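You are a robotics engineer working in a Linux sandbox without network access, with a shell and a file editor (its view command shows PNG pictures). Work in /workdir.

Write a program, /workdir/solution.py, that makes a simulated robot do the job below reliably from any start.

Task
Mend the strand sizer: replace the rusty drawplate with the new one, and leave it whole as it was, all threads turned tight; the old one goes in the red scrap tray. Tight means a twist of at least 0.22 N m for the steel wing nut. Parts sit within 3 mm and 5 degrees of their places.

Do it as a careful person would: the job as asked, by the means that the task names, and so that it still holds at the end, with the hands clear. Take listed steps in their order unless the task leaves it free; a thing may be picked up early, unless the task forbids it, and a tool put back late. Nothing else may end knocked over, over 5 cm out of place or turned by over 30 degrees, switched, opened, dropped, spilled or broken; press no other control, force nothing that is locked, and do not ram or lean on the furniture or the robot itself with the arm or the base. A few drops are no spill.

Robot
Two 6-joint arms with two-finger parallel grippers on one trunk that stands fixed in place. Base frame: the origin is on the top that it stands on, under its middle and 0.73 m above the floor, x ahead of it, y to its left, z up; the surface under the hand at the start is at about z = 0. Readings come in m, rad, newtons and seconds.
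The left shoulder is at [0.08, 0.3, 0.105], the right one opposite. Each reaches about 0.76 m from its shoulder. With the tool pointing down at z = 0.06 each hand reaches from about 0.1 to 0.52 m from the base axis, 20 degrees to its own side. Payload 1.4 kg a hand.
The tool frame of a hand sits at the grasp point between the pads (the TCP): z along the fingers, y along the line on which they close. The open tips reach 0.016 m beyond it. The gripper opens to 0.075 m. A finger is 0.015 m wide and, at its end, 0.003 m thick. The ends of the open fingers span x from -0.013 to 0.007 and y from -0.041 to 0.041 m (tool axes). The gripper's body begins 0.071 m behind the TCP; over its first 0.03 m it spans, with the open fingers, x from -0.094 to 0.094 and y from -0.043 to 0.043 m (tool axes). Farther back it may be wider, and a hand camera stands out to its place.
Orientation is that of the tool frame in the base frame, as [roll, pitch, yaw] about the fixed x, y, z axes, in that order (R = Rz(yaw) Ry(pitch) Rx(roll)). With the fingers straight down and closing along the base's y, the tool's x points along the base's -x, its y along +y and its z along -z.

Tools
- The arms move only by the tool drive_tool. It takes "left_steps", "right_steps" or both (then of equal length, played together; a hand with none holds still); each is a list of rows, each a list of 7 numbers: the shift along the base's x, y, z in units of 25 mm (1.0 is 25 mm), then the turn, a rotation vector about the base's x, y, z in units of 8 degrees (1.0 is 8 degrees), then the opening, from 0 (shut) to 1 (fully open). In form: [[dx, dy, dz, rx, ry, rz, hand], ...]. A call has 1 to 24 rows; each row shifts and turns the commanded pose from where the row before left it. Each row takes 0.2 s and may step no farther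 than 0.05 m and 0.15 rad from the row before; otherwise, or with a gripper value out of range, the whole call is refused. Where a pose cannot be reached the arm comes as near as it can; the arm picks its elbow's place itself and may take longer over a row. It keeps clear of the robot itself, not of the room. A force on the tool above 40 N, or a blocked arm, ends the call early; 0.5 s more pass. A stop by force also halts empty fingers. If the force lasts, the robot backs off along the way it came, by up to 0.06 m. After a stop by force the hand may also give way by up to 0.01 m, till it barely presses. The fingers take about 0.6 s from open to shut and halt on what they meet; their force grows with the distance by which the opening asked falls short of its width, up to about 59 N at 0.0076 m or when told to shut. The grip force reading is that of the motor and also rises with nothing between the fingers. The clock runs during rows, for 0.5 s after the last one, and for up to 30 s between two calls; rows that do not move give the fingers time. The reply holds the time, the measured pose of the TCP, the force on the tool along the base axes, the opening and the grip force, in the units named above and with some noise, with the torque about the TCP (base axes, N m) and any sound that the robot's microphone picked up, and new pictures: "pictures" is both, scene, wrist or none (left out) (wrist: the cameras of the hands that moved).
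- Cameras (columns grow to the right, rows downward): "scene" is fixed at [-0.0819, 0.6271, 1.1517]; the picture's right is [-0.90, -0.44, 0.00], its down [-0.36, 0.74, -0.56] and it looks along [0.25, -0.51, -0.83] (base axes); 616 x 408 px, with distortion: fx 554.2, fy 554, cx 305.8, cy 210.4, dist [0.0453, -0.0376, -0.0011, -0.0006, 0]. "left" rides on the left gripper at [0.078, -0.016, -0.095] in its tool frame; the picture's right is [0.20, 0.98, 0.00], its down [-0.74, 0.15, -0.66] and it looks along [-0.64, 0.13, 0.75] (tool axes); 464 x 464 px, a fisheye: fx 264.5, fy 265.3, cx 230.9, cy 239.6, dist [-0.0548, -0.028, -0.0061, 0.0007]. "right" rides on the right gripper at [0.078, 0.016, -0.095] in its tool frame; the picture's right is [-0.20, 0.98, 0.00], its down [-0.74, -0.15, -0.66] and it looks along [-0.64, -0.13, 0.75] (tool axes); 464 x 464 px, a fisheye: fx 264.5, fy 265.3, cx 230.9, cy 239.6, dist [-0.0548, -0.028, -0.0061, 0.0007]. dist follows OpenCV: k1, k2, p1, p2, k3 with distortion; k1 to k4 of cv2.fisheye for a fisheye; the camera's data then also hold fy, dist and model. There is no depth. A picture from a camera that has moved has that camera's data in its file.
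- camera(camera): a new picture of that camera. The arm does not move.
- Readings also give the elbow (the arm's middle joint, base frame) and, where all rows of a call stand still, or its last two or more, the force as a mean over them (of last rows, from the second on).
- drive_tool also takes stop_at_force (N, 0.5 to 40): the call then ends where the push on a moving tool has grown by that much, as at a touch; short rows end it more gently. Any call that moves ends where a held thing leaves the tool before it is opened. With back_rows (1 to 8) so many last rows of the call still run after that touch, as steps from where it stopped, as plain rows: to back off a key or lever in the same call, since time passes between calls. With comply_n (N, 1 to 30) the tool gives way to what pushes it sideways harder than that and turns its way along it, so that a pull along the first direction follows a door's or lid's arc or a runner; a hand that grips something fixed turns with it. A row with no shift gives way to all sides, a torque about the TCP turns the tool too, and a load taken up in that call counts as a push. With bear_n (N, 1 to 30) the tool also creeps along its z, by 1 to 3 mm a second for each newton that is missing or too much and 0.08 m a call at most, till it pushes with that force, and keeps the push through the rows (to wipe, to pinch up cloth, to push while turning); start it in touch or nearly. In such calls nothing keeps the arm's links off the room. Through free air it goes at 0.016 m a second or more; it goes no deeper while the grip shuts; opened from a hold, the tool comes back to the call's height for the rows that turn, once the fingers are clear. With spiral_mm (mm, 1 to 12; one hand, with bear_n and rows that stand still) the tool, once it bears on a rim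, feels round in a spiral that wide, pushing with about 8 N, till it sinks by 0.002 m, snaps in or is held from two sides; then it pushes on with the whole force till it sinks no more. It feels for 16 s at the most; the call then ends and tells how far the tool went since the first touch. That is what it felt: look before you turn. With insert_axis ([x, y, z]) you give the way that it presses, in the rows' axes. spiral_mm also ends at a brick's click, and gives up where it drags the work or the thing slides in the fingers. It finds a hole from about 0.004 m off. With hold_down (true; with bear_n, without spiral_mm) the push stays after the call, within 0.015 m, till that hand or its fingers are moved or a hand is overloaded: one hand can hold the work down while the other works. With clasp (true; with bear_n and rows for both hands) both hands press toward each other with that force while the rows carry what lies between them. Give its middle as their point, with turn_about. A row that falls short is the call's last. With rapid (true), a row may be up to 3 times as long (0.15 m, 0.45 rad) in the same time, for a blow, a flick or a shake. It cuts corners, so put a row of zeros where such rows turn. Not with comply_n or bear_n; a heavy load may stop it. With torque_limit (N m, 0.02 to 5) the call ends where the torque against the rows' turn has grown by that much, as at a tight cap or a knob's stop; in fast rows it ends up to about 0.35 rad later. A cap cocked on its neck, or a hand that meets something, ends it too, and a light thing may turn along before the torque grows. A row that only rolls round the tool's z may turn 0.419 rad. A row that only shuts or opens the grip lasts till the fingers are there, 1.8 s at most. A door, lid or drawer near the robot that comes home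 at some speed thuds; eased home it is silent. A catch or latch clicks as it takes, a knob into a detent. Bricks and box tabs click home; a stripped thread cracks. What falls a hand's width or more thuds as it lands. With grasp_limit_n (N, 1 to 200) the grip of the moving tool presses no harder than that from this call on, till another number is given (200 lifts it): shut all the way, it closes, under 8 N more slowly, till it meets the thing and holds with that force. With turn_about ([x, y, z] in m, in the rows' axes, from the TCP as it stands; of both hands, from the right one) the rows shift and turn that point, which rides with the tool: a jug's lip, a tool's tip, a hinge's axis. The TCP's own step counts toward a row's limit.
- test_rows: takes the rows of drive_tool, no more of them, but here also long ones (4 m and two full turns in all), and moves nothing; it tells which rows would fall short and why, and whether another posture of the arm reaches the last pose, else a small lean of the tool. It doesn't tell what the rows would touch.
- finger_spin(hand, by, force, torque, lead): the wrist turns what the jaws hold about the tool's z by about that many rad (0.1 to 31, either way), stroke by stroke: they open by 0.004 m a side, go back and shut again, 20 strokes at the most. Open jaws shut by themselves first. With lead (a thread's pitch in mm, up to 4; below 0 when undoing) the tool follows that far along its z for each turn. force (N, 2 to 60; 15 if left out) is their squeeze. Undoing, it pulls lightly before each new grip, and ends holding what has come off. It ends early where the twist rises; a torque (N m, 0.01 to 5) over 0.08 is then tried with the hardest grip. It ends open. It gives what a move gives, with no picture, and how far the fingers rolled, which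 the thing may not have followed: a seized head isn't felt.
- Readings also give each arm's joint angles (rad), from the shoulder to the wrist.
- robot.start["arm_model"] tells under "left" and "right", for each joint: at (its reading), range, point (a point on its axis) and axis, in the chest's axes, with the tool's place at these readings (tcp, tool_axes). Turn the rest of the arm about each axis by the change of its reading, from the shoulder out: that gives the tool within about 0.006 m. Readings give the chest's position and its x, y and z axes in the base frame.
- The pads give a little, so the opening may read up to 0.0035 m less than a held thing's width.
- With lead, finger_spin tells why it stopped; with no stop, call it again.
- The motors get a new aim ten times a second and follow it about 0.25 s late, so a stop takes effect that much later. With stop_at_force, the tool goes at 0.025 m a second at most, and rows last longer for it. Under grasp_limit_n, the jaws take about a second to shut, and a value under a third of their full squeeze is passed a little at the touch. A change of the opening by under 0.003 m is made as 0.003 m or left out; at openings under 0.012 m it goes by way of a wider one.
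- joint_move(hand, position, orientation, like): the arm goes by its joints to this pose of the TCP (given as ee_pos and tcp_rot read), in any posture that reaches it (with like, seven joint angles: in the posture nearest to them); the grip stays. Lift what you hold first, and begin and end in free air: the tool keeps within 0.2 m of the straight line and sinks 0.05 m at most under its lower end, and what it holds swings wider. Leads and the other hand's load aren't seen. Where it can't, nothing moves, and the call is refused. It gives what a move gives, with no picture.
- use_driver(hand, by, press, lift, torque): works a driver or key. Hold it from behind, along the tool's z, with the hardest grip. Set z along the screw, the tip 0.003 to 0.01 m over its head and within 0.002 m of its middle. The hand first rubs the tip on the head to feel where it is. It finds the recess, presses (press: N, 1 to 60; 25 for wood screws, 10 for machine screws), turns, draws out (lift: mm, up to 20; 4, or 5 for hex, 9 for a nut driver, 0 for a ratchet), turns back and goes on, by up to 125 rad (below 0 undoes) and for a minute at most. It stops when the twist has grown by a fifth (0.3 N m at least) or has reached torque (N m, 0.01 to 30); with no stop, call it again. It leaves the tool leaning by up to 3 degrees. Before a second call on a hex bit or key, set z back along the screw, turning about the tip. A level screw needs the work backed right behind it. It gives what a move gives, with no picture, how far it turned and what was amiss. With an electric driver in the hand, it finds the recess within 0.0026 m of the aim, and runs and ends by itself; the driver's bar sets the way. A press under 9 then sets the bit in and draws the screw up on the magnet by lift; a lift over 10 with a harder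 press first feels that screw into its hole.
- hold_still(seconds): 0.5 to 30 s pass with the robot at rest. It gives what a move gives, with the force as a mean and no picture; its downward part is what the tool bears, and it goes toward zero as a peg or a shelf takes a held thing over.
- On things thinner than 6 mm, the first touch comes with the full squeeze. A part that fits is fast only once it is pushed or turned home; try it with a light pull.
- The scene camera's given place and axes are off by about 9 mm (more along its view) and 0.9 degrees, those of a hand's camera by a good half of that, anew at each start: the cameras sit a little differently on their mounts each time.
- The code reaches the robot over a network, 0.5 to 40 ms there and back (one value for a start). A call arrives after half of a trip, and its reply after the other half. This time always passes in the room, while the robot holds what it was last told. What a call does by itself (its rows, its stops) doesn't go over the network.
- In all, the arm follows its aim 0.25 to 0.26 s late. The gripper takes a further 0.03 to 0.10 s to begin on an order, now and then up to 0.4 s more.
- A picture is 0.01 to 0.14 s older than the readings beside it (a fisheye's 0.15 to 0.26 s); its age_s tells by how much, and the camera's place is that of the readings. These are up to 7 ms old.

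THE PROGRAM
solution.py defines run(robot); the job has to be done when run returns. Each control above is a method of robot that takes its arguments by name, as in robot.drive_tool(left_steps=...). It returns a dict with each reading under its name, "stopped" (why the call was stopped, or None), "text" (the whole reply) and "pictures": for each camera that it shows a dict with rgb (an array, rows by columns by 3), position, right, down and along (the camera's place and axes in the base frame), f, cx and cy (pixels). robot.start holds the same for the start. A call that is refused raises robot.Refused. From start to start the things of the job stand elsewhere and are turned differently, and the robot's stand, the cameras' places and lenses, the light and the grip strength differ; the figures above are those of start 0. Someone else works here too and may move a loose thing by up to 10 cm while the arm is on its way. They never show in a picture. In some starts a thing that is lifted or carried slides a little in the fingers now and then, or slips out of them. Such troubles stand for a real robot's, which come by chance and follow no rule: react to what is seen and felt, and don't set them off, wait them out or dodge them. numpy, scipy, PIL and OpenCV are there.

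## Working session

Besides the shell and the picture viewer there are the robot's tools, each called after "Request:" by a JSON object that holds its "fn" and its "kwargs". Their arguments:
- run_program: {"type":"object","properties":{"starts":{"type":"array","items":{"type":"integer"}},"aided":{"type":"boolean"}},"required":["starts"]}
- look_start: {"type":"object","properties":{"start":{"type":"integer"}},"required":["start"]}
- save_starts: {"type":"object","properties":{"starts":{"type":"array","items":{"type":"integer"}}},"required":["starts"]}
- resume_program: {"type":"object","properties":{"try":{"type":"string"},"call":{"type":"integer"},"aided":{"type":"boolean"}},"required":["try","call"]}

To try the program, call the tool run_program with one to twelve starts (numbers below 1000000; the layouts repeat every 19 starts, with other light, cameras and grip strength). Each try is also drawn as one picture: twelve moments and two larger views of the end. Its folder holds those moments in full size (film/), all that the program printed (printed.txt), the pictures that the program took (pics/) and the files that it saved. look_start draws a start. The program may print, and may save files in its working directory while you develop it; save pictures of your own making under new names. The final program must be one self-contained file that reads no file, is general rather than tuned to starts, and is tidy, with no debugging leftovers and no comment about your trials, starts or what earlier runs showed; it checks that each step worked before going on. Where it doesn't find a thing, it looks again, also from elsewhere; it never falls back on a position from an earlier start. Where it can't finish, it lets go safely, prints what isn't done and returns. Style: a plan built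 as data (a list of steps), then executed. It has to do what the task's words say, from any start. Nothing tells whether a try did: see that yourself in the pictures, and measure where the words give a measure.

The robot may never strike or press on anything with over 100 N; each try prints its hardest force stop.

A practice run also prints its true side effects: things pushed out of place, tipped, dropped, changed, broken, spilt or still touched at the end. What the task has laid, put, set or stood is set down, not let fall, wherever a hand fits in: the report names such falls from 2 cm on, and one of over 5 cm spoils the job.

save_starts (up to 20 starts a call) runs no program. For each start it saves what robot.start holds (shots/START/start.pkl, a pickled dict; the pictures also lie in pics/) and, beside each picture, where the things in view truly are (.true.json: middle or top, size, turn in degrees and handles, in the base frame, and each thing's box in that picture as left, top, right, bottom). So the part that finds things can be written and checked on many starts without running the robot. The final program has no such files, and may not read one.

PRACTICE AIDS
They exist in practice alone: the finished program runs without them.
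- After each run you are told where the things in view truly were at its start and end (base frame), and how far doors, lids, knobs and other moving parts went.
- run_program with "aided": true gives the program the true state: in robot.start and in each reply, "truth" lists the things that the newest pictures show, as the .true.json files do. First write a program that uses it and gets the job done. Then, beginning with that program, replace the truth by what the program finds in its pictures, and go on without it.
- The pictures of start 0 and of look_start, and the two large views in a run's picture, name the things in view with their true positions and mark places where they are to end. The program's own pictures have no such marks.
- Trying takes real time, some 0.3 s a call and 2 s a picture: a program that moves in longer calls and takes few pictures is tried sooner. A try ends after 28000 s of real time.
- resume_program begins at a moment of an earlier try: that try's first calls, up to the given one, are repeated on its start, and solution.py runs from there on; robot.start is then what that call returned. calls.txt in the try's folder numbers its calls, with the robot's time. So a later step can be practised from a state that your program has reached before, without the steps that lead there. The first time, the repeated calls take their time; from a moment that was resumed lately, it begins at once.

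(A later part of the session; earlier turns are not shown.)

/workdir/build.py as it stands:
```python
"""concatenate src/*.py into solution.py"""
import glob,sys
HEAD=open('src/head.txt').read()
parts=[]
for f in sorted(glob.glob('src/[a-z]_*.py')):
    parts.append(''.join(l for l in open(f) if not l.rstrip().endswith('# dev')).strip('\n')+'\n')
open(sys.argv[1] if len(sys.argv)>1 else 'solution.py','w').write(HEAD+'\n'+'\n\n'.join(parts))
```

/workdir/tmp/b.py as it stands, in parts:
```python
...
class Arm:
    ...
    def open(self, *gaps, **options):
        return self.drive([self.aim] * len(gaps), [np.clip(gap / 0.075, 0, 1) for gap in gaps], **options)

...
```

```bash
cd /workdir && ls && python3 build.py && wc -l solution.py && awk 'length>120' solution.py | head && python3 -c "import ast;ast.parse(open('solution.py').read())" && diff solution.py tmp/b.py && echo same
```

```text
__pycache__
ba.py
brief.sh
build.py
dev.py
dev0.py
drops.py
dv.py
ed.py
exp.py
kin.py
pics
runs
shapes_dev.py
sheet.py
shots
shove.py
show.sh
solution.py
src
start0
stats.py
t1.py
t2.py
t3.py
t4.py
tmp
vis0.py
2159 solution.py
same
```

```bash
cd /workdir && cp solution.py tmp/solution_047.py && rm -rf tmp/src_047 && cp -r src tmp/src_047 && python3 -m pyflakes solution.py 2>&1 | head; sed -n 1,120p solution.py
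```

```text
python3.13: No module named pyflakes
"""Mend the strand sizer: swap its rusty drawplate for the new one, and put the old one in the scrap tray.

The job is the list PLAN at the end of this file. Things are found by fitting simple solids to the edges in the
hand cameras' pictures. The sizer serves as a landmark, from which each arm learns how far off its readings are.
"""

from contextlib import suppress
from copy import copy
from itertools import chain, product

import cv2
import numpy as np
from scipy.spatial import ConvexHull
from scipy.spatial.transform import Rotation

MM = 0.001
DEG = np.pi / 180
EX, EY, EZ = np.eye(3)


# ---------------------------------------------------------------- rigid motions

def rot(vector):
    return Rotation.from_rotvec(np.array(vector, float)).as_matrix()


def rotvec(matrix):
    return Rotation.from_matrix(matrix[:3, :3]).as_rotvec()


def pose(at=(0, 0, 0), turn=None):
    out = np.eye(4)
    out[:3, 3] = at
    if turn is not None:
        out[:3, :3] = turn[:3, :3]
    return out


def inv(frame):
    return pose(-frame[:3, :3].T @ frame[:3, 3], frame[:3, :3].T)


def carry(frame, points):
    return np.asarray(points, float) @ frame[:3, :3].T + frame[:3, 3]


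def motion(six):
    """The rigid motion of a shift and a rotation vector."""
    return pose(six[:3], rot(six[3:]))


def six_of(frame):
    return np.r_[frame[:3, 3], rotvec(frame)]


def apart(one, other, lever):
    """How far two poses are from each other, with 1 rad counted as `lever`."""
    return np.linalg.norm(six_of(inv(one) @ other) * np.repeat([1, lever], 3))


def spin(angle):
    return pose(turn=rot(EZ * angle))


def shifted(frame, by):
    return pose(frame[:3, 3] + by, frame)


def unit(vector):
    return vector / (np.linalg.norm(vector, axis=-1, keepdims=True) + 1e-12)


def wrap(angle, period=2 * np.pi):
    return (angle + period / 2) % period - period / 2


def slant(frame):
    """The angle between a frame's z and the vertical."""
    return np.arccos(min(abs(frame[2, 2]), 1))


def tipping(place):
    """The angle by which a frame's z has turned away from pointing up."""
    return np.arccos(place[2, 2].clip(-1, 1))


def upright(place):
    """A pose turned the shortest way till its z points up."""
    return pose(place[:3, 3], rot(unit(np.cross(place[:3, 2], EZ)) * tipping(place)) @ place[:3, :3])


def levelled(tool):
    """A tool pose turned about its own x till the fingers close along a level line."""
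    return tool @ pose(turn=rot(EX * np.arctan2(tool[2, 1], -tool[2, 2])))


def heading(vector):
    return np.arctan2(vector[1], vector[0])


def tilt(lean, toward):
    """The turn that makes downward fingers lean toward a heading."""
    return rot(lean * np.array([np.sin(toward), -np.cos(toward), 0]))


def downward(at, yaw, lean=0.0, toward=0.0):
    """A tool pose with the fingers down and the camera looking along `yaw`; the fingers may lean."""
    return pose(at, tilt(lean, toward) @ rot(EZ * yaw) @ np.diag([-1.0, 1, -1]))


# ---------------------------------------------------------------- solids

# Colours as (log red/green, log blue/green), which shadows hardly change.
TINT = {"grey": (0, 0), "steel": (0, 0), "black": (0, 0), "wood": (0.26, -0.45), "green": (-0.45, -0.30),
        "brass": (0.25, -1.20), "rust": (0.80, -0.55), "red": (1.05, -0.10)}
COLOURS = list(TINT)
TINTS = np.array(list(TINT.values()), float)


class Shape:
```

Request:
{"fn": "run_program", "kwargs": {"starts": [239,240,241,242,243,244,245,246,247,248,249,250]}}

```text
start 239: the program ran to its end; ended at 1077 s after 811 calls; force stops 0; side effects: none; picture: runs/047_start239/film.png
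truly, at the start (base frame, m): new drawplate middle [0.18, -0.39, 0.034], turned -90.0 degrees; green clamp bar middle [0.18, -0.14, 0.088], turned -90.0 degrees; brass collar middle [0.18, -0.066, 0.103], turned -90.0 degrees; brass collar middle [0.18, -0.214, 0.103], turned -90.0 degrees; steel wing nut middle [0.18, -0.066, 0.122], turned -90.0 degrees; steel wing nut middle [0.18, -0.214, 0.122], turned -90.0 degrees; rusty drawplate middle [0.18, -0.14, 0.052], turned -90.0 degrees; sizer scrap top [0.2, 0.12, 0.004], turned -90.0 degrees; leaflet middle [0.429, -0.275, 0.133], turned -82.0 degrees; red scrap tray middle [0.2, 0.12, 0.015], turned -90.0 degrees; narrow key stave middle [0.285, 0.62, 0.073], turned 180.0 degrees; narrow key stave middle [0.285, 0.715, 0.073], turned 180.0 degrees
truly, at the end (base frame, m): new drawplate middle [0.18, -0.14, 0.052], turned -90.0 degrees; green clamp bar middle [0.18, -0.139, 0.088], turned -90.0 degrees; brass collar middle [0.18, -0.067, 0.103], turned -115.0 degrees; brass collar middle [0.18, -0.215, 0.103], turned -143.0 degrees; steel wing nut middle [0.18, -0.066, 0.122], turned -47.0 degrees; steel wing nut middle [0.18, -0.214, 0.122], turned -74.0 degrees; rusty drawplate middle [0.183, 0.121, 0.005], turned -89.0 degrees; sizer scrap top [0.2, 0.12, 0.004], turned -90.0 degrees; leaflet middle [0.429, -0.275, 0.133], turned -82.0 degrees; red scrap tray middle [0.2, 0.12, 0.015], turned -90.0 degrees
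Trouble: something is in the way of the right wing nut
The sizer is mended, and the rusty plate lies in the scrap tray.

start 240: the program ran to its end; ended at 908 s after 591 calls; force stops 0; side effects: none; picture: runs/047_start240/film.png
truly, at the start (base frame, m): new drawplate middle [0.23, -0.29, 0.034], turned -90.0 degrees; green clamp bar middle [0.23, -0.04, 0.088], turned -90.0 degrees; brass collar middle [0.23, 0.034, 0.103], turned -90.0 degrees; brass collar middle [0.23, -0.114, 0.103], turned -90.0 degrees; steel wing nut middle [0.23, 0.034, 0.122], turned -90.0 degrees; steel wing nut middle [0.23, -0.114, 0.122], turned -90.0 degrees; rusty drawplate middle [0.23, -0.04, 0.052], turned -90.0 degrees; sizer scrap top [0.25, 0.22, 0.004], turned -90.0 degrees; leaflet middle [0.49, -0.154, 0.133], turned -70.0 degrees; red scrap tray middle [0.25, 0.22, 0.015], turned -90.0 degrees; narrow key stave middle [0.335, 0.72, 0.073], turned 180.0 degrees
truly, at the end (base frame, m): new drawplate middle [0.23, -0.04, 0.052], turned -90.0 degrees; green clamp bar middle [0.23, -0.041, 0.088], turned -90.0 degrees; brass collar middle [0.23, 0.035, 0.103], turned -60.0 degrees; brass collar middle [0.229, -0.115, 0.103], turned -128.0 degrees; steel wing nut middle [0.23, 0.034, 0.122], turned 5.0 degrees; steel wing nut middle [0.23, -0.114, 0.122], turned -65.0 degrees; rusty drawplate middle [0.233, 0.223, 0.005], turned -93.0 degrees; sizer scrap top [0.25, 0.22, 0.004], turned -90.0 degrees; red scrap tray middle [0.25, 0.22, 0.015], turned -90.0 degrees; leaflet middle [0.49, -0.154, 0.133], turned -70.0 degrees; narrow key stave middle [0.335, 0.72, 0.073], turned 180.0 degrees
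The sizer is mended, and the rusty plate lies in the scrap tray.

start 241: the program ran to its end; ended at 828 s after 575 calls; force stops 0; side effects: none; picture: runs/047_start241/film.png
truly, at the start (base frame, m): new drawplate middle [0.23, -0.39, 0.034], turned -90.0 degrees; green clamp bar middle [0.23, -0.14, 0.088], turned -90.0 degrees; brass collar middle [0.23, -0.066, 0.103], turned -90.0 degrees; brass collar middle [0.23, -0.214, 0.103], turned -90.0 degrees; steel wing nut middle [0.23, -0.066, 0.122], turned -90.0 degrees; steel wing nut middle [0.23, -0.214, 0.122], turned -90.0 degrees; rusty drawplate middle [0.23, -0.14, 0.052], turned -90.0 degrees; sizer scrap top [0.25, 0.12, 0.004], turned -90.0 degrees; leaflet middle [0.497, -0.22, 0.133], turned -79.0 degrees; red scrap tray middle [0.25, 0.12, 0.015], turned -90.0 degrees; narrow key stave middle [0.335, 0.62, 0.073], turned 180.0 degrees
truly, at the end (base frame, m): new drawplate middle [0.23, -0.14, 0.052], turned -90.0 degrees; green clamp bar middle [0.229, -0.14, 0.088], turned -90.0 degrees; brass collar middle [0.229, -0.066, 0.103], turned -125.0 degrees; brass collar middle [0.23, -0.214, 0.103], turned -143.0 degrees; steel wing nut middle [0.23, -0.066, 0.122], turned -71.0 degrees; steel wing nut middle [0.23, -0.214, 0.122], turned 81.0 degrees; rusty drawplate middle [0.234, 0.116, 0.005], turned -98.0 degrees; sizer scrap top [0.25, 0.12, 0.004], turned -90.0 degrees; red scrap tray middle [0.25, 0.12, 0.015], turned -90.0 degrees; leaflet middle [0.497, -0.22, 0.133], turned -79.0 degrees
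The sizer is mended, and the rusty plate lies in the scrap tray.

start 242: the program ran to its end; ended at 912 s after 566 calls; force stops 0; side effects: none; picture: runs/047_start242/film.png
truly, at the start (base frame, m): new drawplate middle [0.23, -0.29, 0.034], turned -90.0 degrees; green clamp bar middle [0.23, -0.04, 0.088], turned -90.0 degrees; brass collar middle [0.23, 0.034, 0.103], turned -90.0 degrees; brass collar middle [0.23, -0.114, 0.103], turned -90.0 degrees; steel wing nut middle [0.23, 0.034, 0.122], turned -90.0 degrees; steel wing nut middle [0.23, -0.114, 0.122], turned -90.0 degrees; rusty drawplate middle [0.23, -0.04, 0.052], turned -90.0 degrees; sizer scrap top [0.25, 0.22, 0.004], turned -90.0 degrees; red scrap tray middle [0.25, 0.22, 0.015], turned -90.0 degrees; leaflet middle [0.488, -0.02, 0.133], turned -99.0 degrees; narrow key stave middle [0.335, 0.72, 0.073], turned 180.0 degrees
truly, at the end (base frame, m): new drawplate middle [0.23, -0.04, 0.052], turned -90.0 degrees; green clamp bar middle [0.231, -0.04, 0.088], turned -90.0 degrees; brass collar middle [0.23, 0.034, 0.103], turned -88.0 degrees; brass collar middle [0.231, -0.114, 0.103], turned 21.0 degrees; steel wing nut middle [0.23, 0.034, 0.122], turned -8.0 degrees; steel wing nut middle [0.23, -0.114, 0.122], turned -64.0 degrees; rusty drawplate middle [0.233, 0.221, 0.005], turned -88.0 degrees; sizer scrap top [0.25, 0.22, 0.004], turned -90.0 degrees; red scrap tray middle [0.25, 0.22, 0.015], turned -90.0 degrees; leaflet middle [0.488, -0.02, 0.133], turned -99.0 degrees; narrow key stave middle [0.335, 0.72, 0.073], turned 180.0 degrees
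The sizer is mended, and the rusty plate lies in the scrap tray.

start 243: the program ran to its end; ended at 794 s after 546 calls; force stops 0; side effects: none; picture: runs/047_start243/film.png
truly, at the start (base frame, m): new drawplate middle [0.23, -0.34, 0.034], turned -90.0 degrees; green clamp bar middle [0.23, -0.09, 0.088], turned -90.0 degrees; brass collar middle [0.23, -0.016, 0.103], turned -90.0 degrees; brass collar middle [0.23, -0.164, 0.103], turned -90.0 degrees; steel wing nut middle [0.23, -0.016, 0.122], turned -90.0 degrees; steel wing nut middle [0.23, -0.164, 0.122], turned -90.0 degrees; rusty drawplate middle [0.23, -0.09, 0.052], turned -90.0 degrees; sizer scrap top [0.25, 0.17, 0.004], turned -90.0 degrees; red scrap tray middle [0.25, 0.17, 0.015], turned -90.0 degrees; leaflet middle [0.514, -0.013, 0.133], turned -96.0 degrees; narrow key stave middle [0.335, 0.67, 0.073], turned 180.0 degrees
truly, at the end (base frame, m): new drawplate middle [0.23, -0.091, 0.052], turned -90.0 degrees; green clamp bar middle [0.23, -0.09, 0.088], turned -90.0 degrees; brass collar middle [0.229, -0.016, 0.103], turned -91.0 degrees; brass collar middle [0.229, -0.164, 0.103], turned -143.0 degrees; steel wing nut middle [0.23, -0.016, 0.122], turned -68.0 degrees; steel wing nut middle [0.23, -0.164, 0.122], turned -89.0 degrees; rusty drawplate middle [0.233, 0.172, 0.005], turned -89.0 degrees; sizer scrap top [0.25, 0.17, 0.004], turned -90.0 degrees; red scrap tray middle [0.25, 0.17, 0.015], turned -90.0 degrees; leaflet middle [0.514, -0.013, 0.133], turned -96.0 degrees
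The sizer is mended, and the rusty plate lies in the scrap tray.

start 244: the program ran to its end; ended at 819 s after 547 calls; force stops 0; side effects: none; picture: runs/047_start244/film.png
truly, at the start (base frame, m): new drawplate middle [0.23, -0.29, 0.034], turned -90.0 degrees; green clamp bar middle [0.23, -0.04, 0.088], turned -90.0 degrees; brass collar middle [0.23, 0.034, 0.103], turned -90.0 degrees; brass collar middle [0.23, -0.114, 0.103], turned -90.0 degrees; steel wing nut middle [0.23, 0.034, 0.122], turned -90.0 degrees; steel wing nut middle [0.23, -0.114, 0.122], turned -90.0 degrees; rusty drawplate middle [0.23, -0.04, 0.052], turned -90.0 degrees; sizer scrap top [0.25, 0.22, 0.004], turned -90.0 degrees; red scrap tray middle [0.25, 0.22, 0.015], turned -90.0 degrees; leaflet middle [0.576, -0.048, 0.133], turned -77.0 degrees; narrow key stave middle [0.335, 0.72, 0.073], turned 180.0 degrees
truly, at the end (base frame, m): new drawplate middle [0.23, -0.04, 0.052], turned -90.0 degrees; green clamp bar middle [0.23, -0.04, 0.088], turned -90.0 degrees; brass collar middle [0.231, 0.034, 0.103], turned -86.0 degrees; brass collar middle [0.23, -0.114, 0.103], turned -130.0 degrees; steel wing nut middle [0.23, 0.034, 0.122], turned -5.0 degrees; steel wing nut middle [0.23, -0.114, 0.122], turned -79.0 degrees; rusty drawplate middle [0.235, 0.221, 0.005], turned -88.0 degrees; sizer scrap top [0.25, 0.22, 0.004], turned -90.0 degrees; red scrap tray middle [0.25, 0.22, 0.015], turned -90.0 degrees; leaflet middle [0.576, -0.048, 0.133], turned -77.0 degrees
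The sizer is mended, and the rusty plate lies in the scrap tray.

start 245: the program ran to its end; ended at 823 s after 546 calls; force stops 0; side effects: none; picture: runs/047_start245/film.png
truly, at the start (base frame, m): new drawplate middle [0.28, -0.24, 0.034], turned -90.0 degrees; green clamp bar middle [0.28, 0.01, 0.088], turned -90.0 degrees; brass collar middle [0.28, 0.084, 0.103], turned -90.0 degrees; brass collar middle [0.28, -0.064, 0.103], turned -90.0 degrees; steel wing nut middle [0.28, 0.084, 0.122], turned -90.0 degrees; steel wing nut middle [0.28, -0.064, 0.122], turned -90.0 degrees; rusty drawplate middle [0.28, 0.01, 0.052], turned -90.0 degrees; sizer scrap top [0.3, 0.27, 0.004], turned -90.0 degrees; red scrap tray middle [0.3, 0.27, 0.015], turned -90.0 degrees; leaflet middle [0.566, -0.117, 0.133], turned -109.0 degrees
truly, at the end (base frame, m): new drawplate middle [0.28, 0.01, 0.052], turned -90.0 degrees; green clamp bar middle [0.28, 0.011, 0.088], turned -90.0 degrees; brass collar middle [0.28, 0.085, 0.103], turned -46.0 degrees; brass collar middle [0.279, -0.064, 0.103], turned -13.0 degrees; steel wing nut middle [0.28, 0.084, 0.122], turned 5.0 degrees; steel wing nut middle [0.28, -0.064, 0.122], turned -84.0 degrees; rusty drawplate middle [0.284, 0.272, 0.005], turned -92.0 degrees; sizer scrap top [0.3, 0.27, 0.004], turned -90.0 degrees; red scrap tray middle [0.3, 0.27, 0.015], turned -90.0 degrees; leaflet middle [0.566, -0.117, 0.133], turned -109.0 degrees
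The sizer is mended, and the rusty plate lies in the scrap tray.

start 246: the program ran to its end; ended at 814 s after 555 calls; force stops 0; side effects: none; picture: runs/047_start246/film.png
truly, at the start (base frame, m): new drawplate middle [0.28, -0.29, 0.034], turned -90.0 degrees; green clamp bar middle [0.28, -0.04, 0.088], turned -90.0 degrees; brass collar middle [0.28, 0.034, 0.103], turned -90.0 degrees; brass collar middle [0.28, -0.114, 0.103], turned -90.0 degrees; steel wing nut middle [0.28, 0.034, 0.122], turned -90.0 degrees; steel wing nut middle [0.28, -0.114, 0.122], turned -90.0 degrees; rusty drawplate middle [0.28, -0.04, 0.052], turned -90.0 degrees; sizer scrap top [0.3, 0.22, 0.004], turned -90.0 degrees; red scrap tray middle [0.3, 0.22, 0.015], turned -90.0 degrees; leaflet middle [0.56, 0.004, 0.133], turned -82.0 degrees; narrow key stave middle [0.385, 0.72, 0.073], turned 180.0 degrees
truly, at the end (base frame, m): new drawplate middle [0.28, -0.039, 0.052], turned -90.0 degrees; green clamp bar middle [0.279, -0.041, 0.088], turned -90.0 degrees; brass collar middle [0.28, 0.035, 0.103], turned -80.0 degrees; brass collar middle [0.28, -0.113, 0.103], turned -122.0 degrees; steel wing nut middle [0.28, 0.034, 0.122], turned 0.0 degrees; steel wing nut middle [0.28, -0.114, 0.122], turned -86.0 degrees; rusty drawplate middle [0.283, 0.219, 0.005], turned -93.0 degrees; sizer scrap top [0.3, 0.22, 0.004], turned -90.0 degrees; red scrap tray middle [0.3, 0.22, 0.015], turned -90.0 degrees; leaflet middle [0.56, 0.004, 0.133], turned -82.0 degrees
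The sizer is mended, and the rusty plate lies in the scrap tray.

start 247: the program ran to its end; ended at 908 s after 610 calls; force stops 0; side effects: none; picture: runs/047_start247/film.png
truly, at the start (base frame, m): new drawplate middle [0.23, -0.29, 0.034], turned -90.0 degrees; green clamp bar middle [0.23, -0.04, 0.088], turned -90.0 degrees; brass collar middle [0.23, 0.034, 0.103], turned -90.0 degrees; brass collar middle [0.23, -0.114, 0.103], turned -90.0 degrees; steel wing nut middle [0.23, 0.034, 0.122], turned -90.0 degrees; steel wing nut middle [0.23, -0.114, 0.122], turned -90.0 degrees; rusty drawplate middle [0.23, -0.04, 0.052], turned -90.0 degrees; sizer scrap top [0.25, 0.22, 0.004], turned -90.0 degrees; red scrap tray middle [0.25, 0.22, 0.015], turned -90.0 degrees; leaflet middle [0.525, -0.066, 0.133], turned -109.0 degrees; narrow key stave middle [0.335, 0.72, 0.073], turned 180.0 degrees
truly, at the end (base frame, m): new drawplate middle [0.23, -0.04, 0.052], turned -90.0 degrees; green clamp bar middle [0.23, -0.041, 0.088], turned -90.0 degrees; brass collar middle [0.231, 0.034, 0.103], turned 149.0 degrees; brass collar middle [0.23, -0.114, 0.103], turned -132.0 degrees; steel wing nut middle [0.23, 0.034, 0.122], turned -9.0 degrees; steel wing nut middle [0.23, -0.114, 0.122], turned -82.0 degrees; rusty drawplate middle [0.23, 0.222, 0.005], turned -87.0 degrees; sizer scrap top [0.251, 0.22, 0.004], turned -90.0 degrees; red scrap tray middle [0.251, 0.22, 0.015], turned -90.0 degrees; leaflet middle [0.525, -0.066, 0.133], turned -109.0 degrees; narrow key stave middle [0.335, 0.72, 0.073], turned 180.0 degrees
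Trouble: the left collar is not where it was
The sizer is mended, and the rusty plate lies in the scrap tray.

start 248: the program ran to its end; ended at 1001 s after 675 calls; force stops 0; side effects: none; picture: runs/047_start248/film.png
truly, at the start (base frame, m): new drawplate middle [0.23, -0.29, 0.034], turned -90.0 degrees; green clamp bar middle [0.23, -0.04, 0.088], turned -90.0 degrees; brass collar middle [0.23, 0.034, 0.103], turned -90.0 degrees; brass collar middle [0.23, -0.114, 0.103], turned -90.0 degrees; steel wing nut middle [0.23, 0.034, 0.122], turned -90.0 degrees; steel wing nut middle [0.23, -0.114, 0.122], turned -90.0 degrees; rusty drawplate middle [0.23, -0.04, 0.052], turned -90.0 degrees; sizer scrap top [0.25, 0.22, 0.004], turned -90.0 degrees; red scrap tray middle [0.25, 0.22, 0.015], turned -90.0 degrees; leaflet middle [0.521, -0.058, 0.133], turned -109.0 degrees; narrow key stave middle [0.335, 0.72, 0.073], turned 180.0 degrees
truly, at the end (base frame, m): new drawplate middle [0.23, -0.041, 0.052], turned -90.0 degrees; green clamp bar middle [0.231, -0.04, 0.088], turned -90.0 degrees; brass collar middle [0.23, 0.034, 0.103], turned -143.0 degrees; brass collar middle [0.23, -0.114, 0.103], turned -133.0 degrees; steel wing nut middle [0.23, 0.034, 0.122], turned 10.0 degrees; steel wing nut middle [0.23, -0.114, 0.122], turned -81.0 degrees; rusty drawplate middle [0.234, 0.221, 0.005], turned -89.0 degrees; sizer scrap top [0.25, 0.22, 0.004], turned -90.0 degrees; red scrap tray middle [0.25, 0.22, 0.015], turned -90.0 degrees; leaflet middle [0.521, -0.058, 0.133], turned -109.0 degrees; narrow key stave middle [0.335, 0.72, 0.073], turned 180.0 degrees
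Trouble: the left collar is not where it was
Trouble: the right wing nut has slipped out of the fingers
The sizer is mended, and the rusty plate lies in the scrap tray.

start 249: the program ran to its end; ended at 834 s after 536 calls; force stops 0; side effects: none; picture: runs/047_start249/film.png
truly, at the start (base frame, m): new drawplate middle [0.28, -0.19, 0.034], turned -90.0 degrees; green clamp bar middle [0.28, 0.06, 0.088], turned -90.0 degrees; brass collar middle [0.28, 0.134, 0.103], turned -90.0 degrees; brass collar middle [0.28, -0.014, 0.103], turned -90.0 degrees; steel wing nut middle [0.28, 0.134, 0.122], turned -90.0 degrees; steel wing nut middle [0.28, -0.014, 0.122], turned -90.0 degrees; rusty drawplate middle [0.28, 0.06, 0.052], turned -90.0 degrees; sizer scrap top [0.3, 0.32, 0.004], turned -90.0 degrees; red scrap tray middle [0.3, 0.32, 0.015], turned -90.0 degrees; leaflet middle [0.592, -0.07, 0.133], turned -71.0 degrees
truly, at the end (base frame, m): new drawplate middle [0.28, 0.059, 0.052], turned -90.0 degrees; green clamp bar middle [0.28, 0.061, 0.088], turned -90.0 degrees; brass collar middle [0.279, 0.134, 0.103], turned -37.0 degrees; brass collar middle [0.28, -0.015, 0.103], turned -67.0 degrees; steel wing nut middle [0.28, 0.134, 0.122], turned 16.0 degrees; steel wing nut middle [0.28, -0.014, 0.122], turned -76.0 degrees; rusty drawplate middle [0.282, 0.323, 0.005], turned 91.0 degrees; sizer scrap top [0.3, 0.32, 0.004], turned -90.0 degrees; red scrap tray middle [0.3, 0.32, 0.015], turned -90.0 degrees; leaflet middle [0.592, -0.07, 0.133], turned -71.0 degrees
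The sizer is mended, and the rusty plate lies in the scrap tray.

start 250: the program ran to its end; ended at 804 s after 557 calls; force stops 0; side effects: none; picture: runs/047_start250/film.png
truly, at the start (base frame, m): new drawplate middle [0.23, -0.29, 0.034], turned -90.0 degrees; green clamp bar middle [0.23, -0.04, 0.088], turned -90.0 degrees; brass collar middle [0.23, 0.034, 0.103], turned -90.0 degrees; brass collar middle [0.23, -0.114, 0.103], turned -90.0 degrees; steel wing nut middle [0.23, 0.034, 0.122], turned -90.0 degrees; steel wing nut middle [0.23, -0.114, 0.122], turned -90.0 degrees; rusty drawplate middle [0.23, -0.04, 0.052], turned -90.0 degrees; sizer scrap top [0.25, 0.22, 0.004], turned -90.0 degrees; red scrap tray middle [0.25, 0.22, 0.015], turned -90.0 degrees; leaflet middle [0.49, -0.01, 0.133], turned -89.0 degrees; narrow key stave middle [0.335, 0.72, 0.073], turned 180.0 degrees
truly, at the end (base frame, m): new drawplate middle [0.23, -0.04, 0.052], turned -90.0 degrees; green clamp bar middle [0.23, -0.04, 0.088], turned -90.0 degrees; brass collar middle [0.23, 0.034, 0.103], turned -87.0 degrees; brass collar middle [0.229, -0.114, 0.103], turned -132.0 degrees; steel wing nut middle [0.23, 0.034, 0.122], turned -7.0 degrees; steel wing nut middle [0.23, -0.114, 0.122], turned -80.0 degrees; rusty drawplate middle [0.233, 0.223, 0.005], turned -88.0 degrees; sizer scrap top [0.25, 0.22, 0.004], turned -90.0 degrees; red scrap tray middle [0.25, 0.22, 0.015], turned -90.0 degrees; leaflet middle [0.49, -0.01, 0.133], turned -89.0 degrees
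The sizer is mended, and the rusty plate lies in the scrap tray.
```

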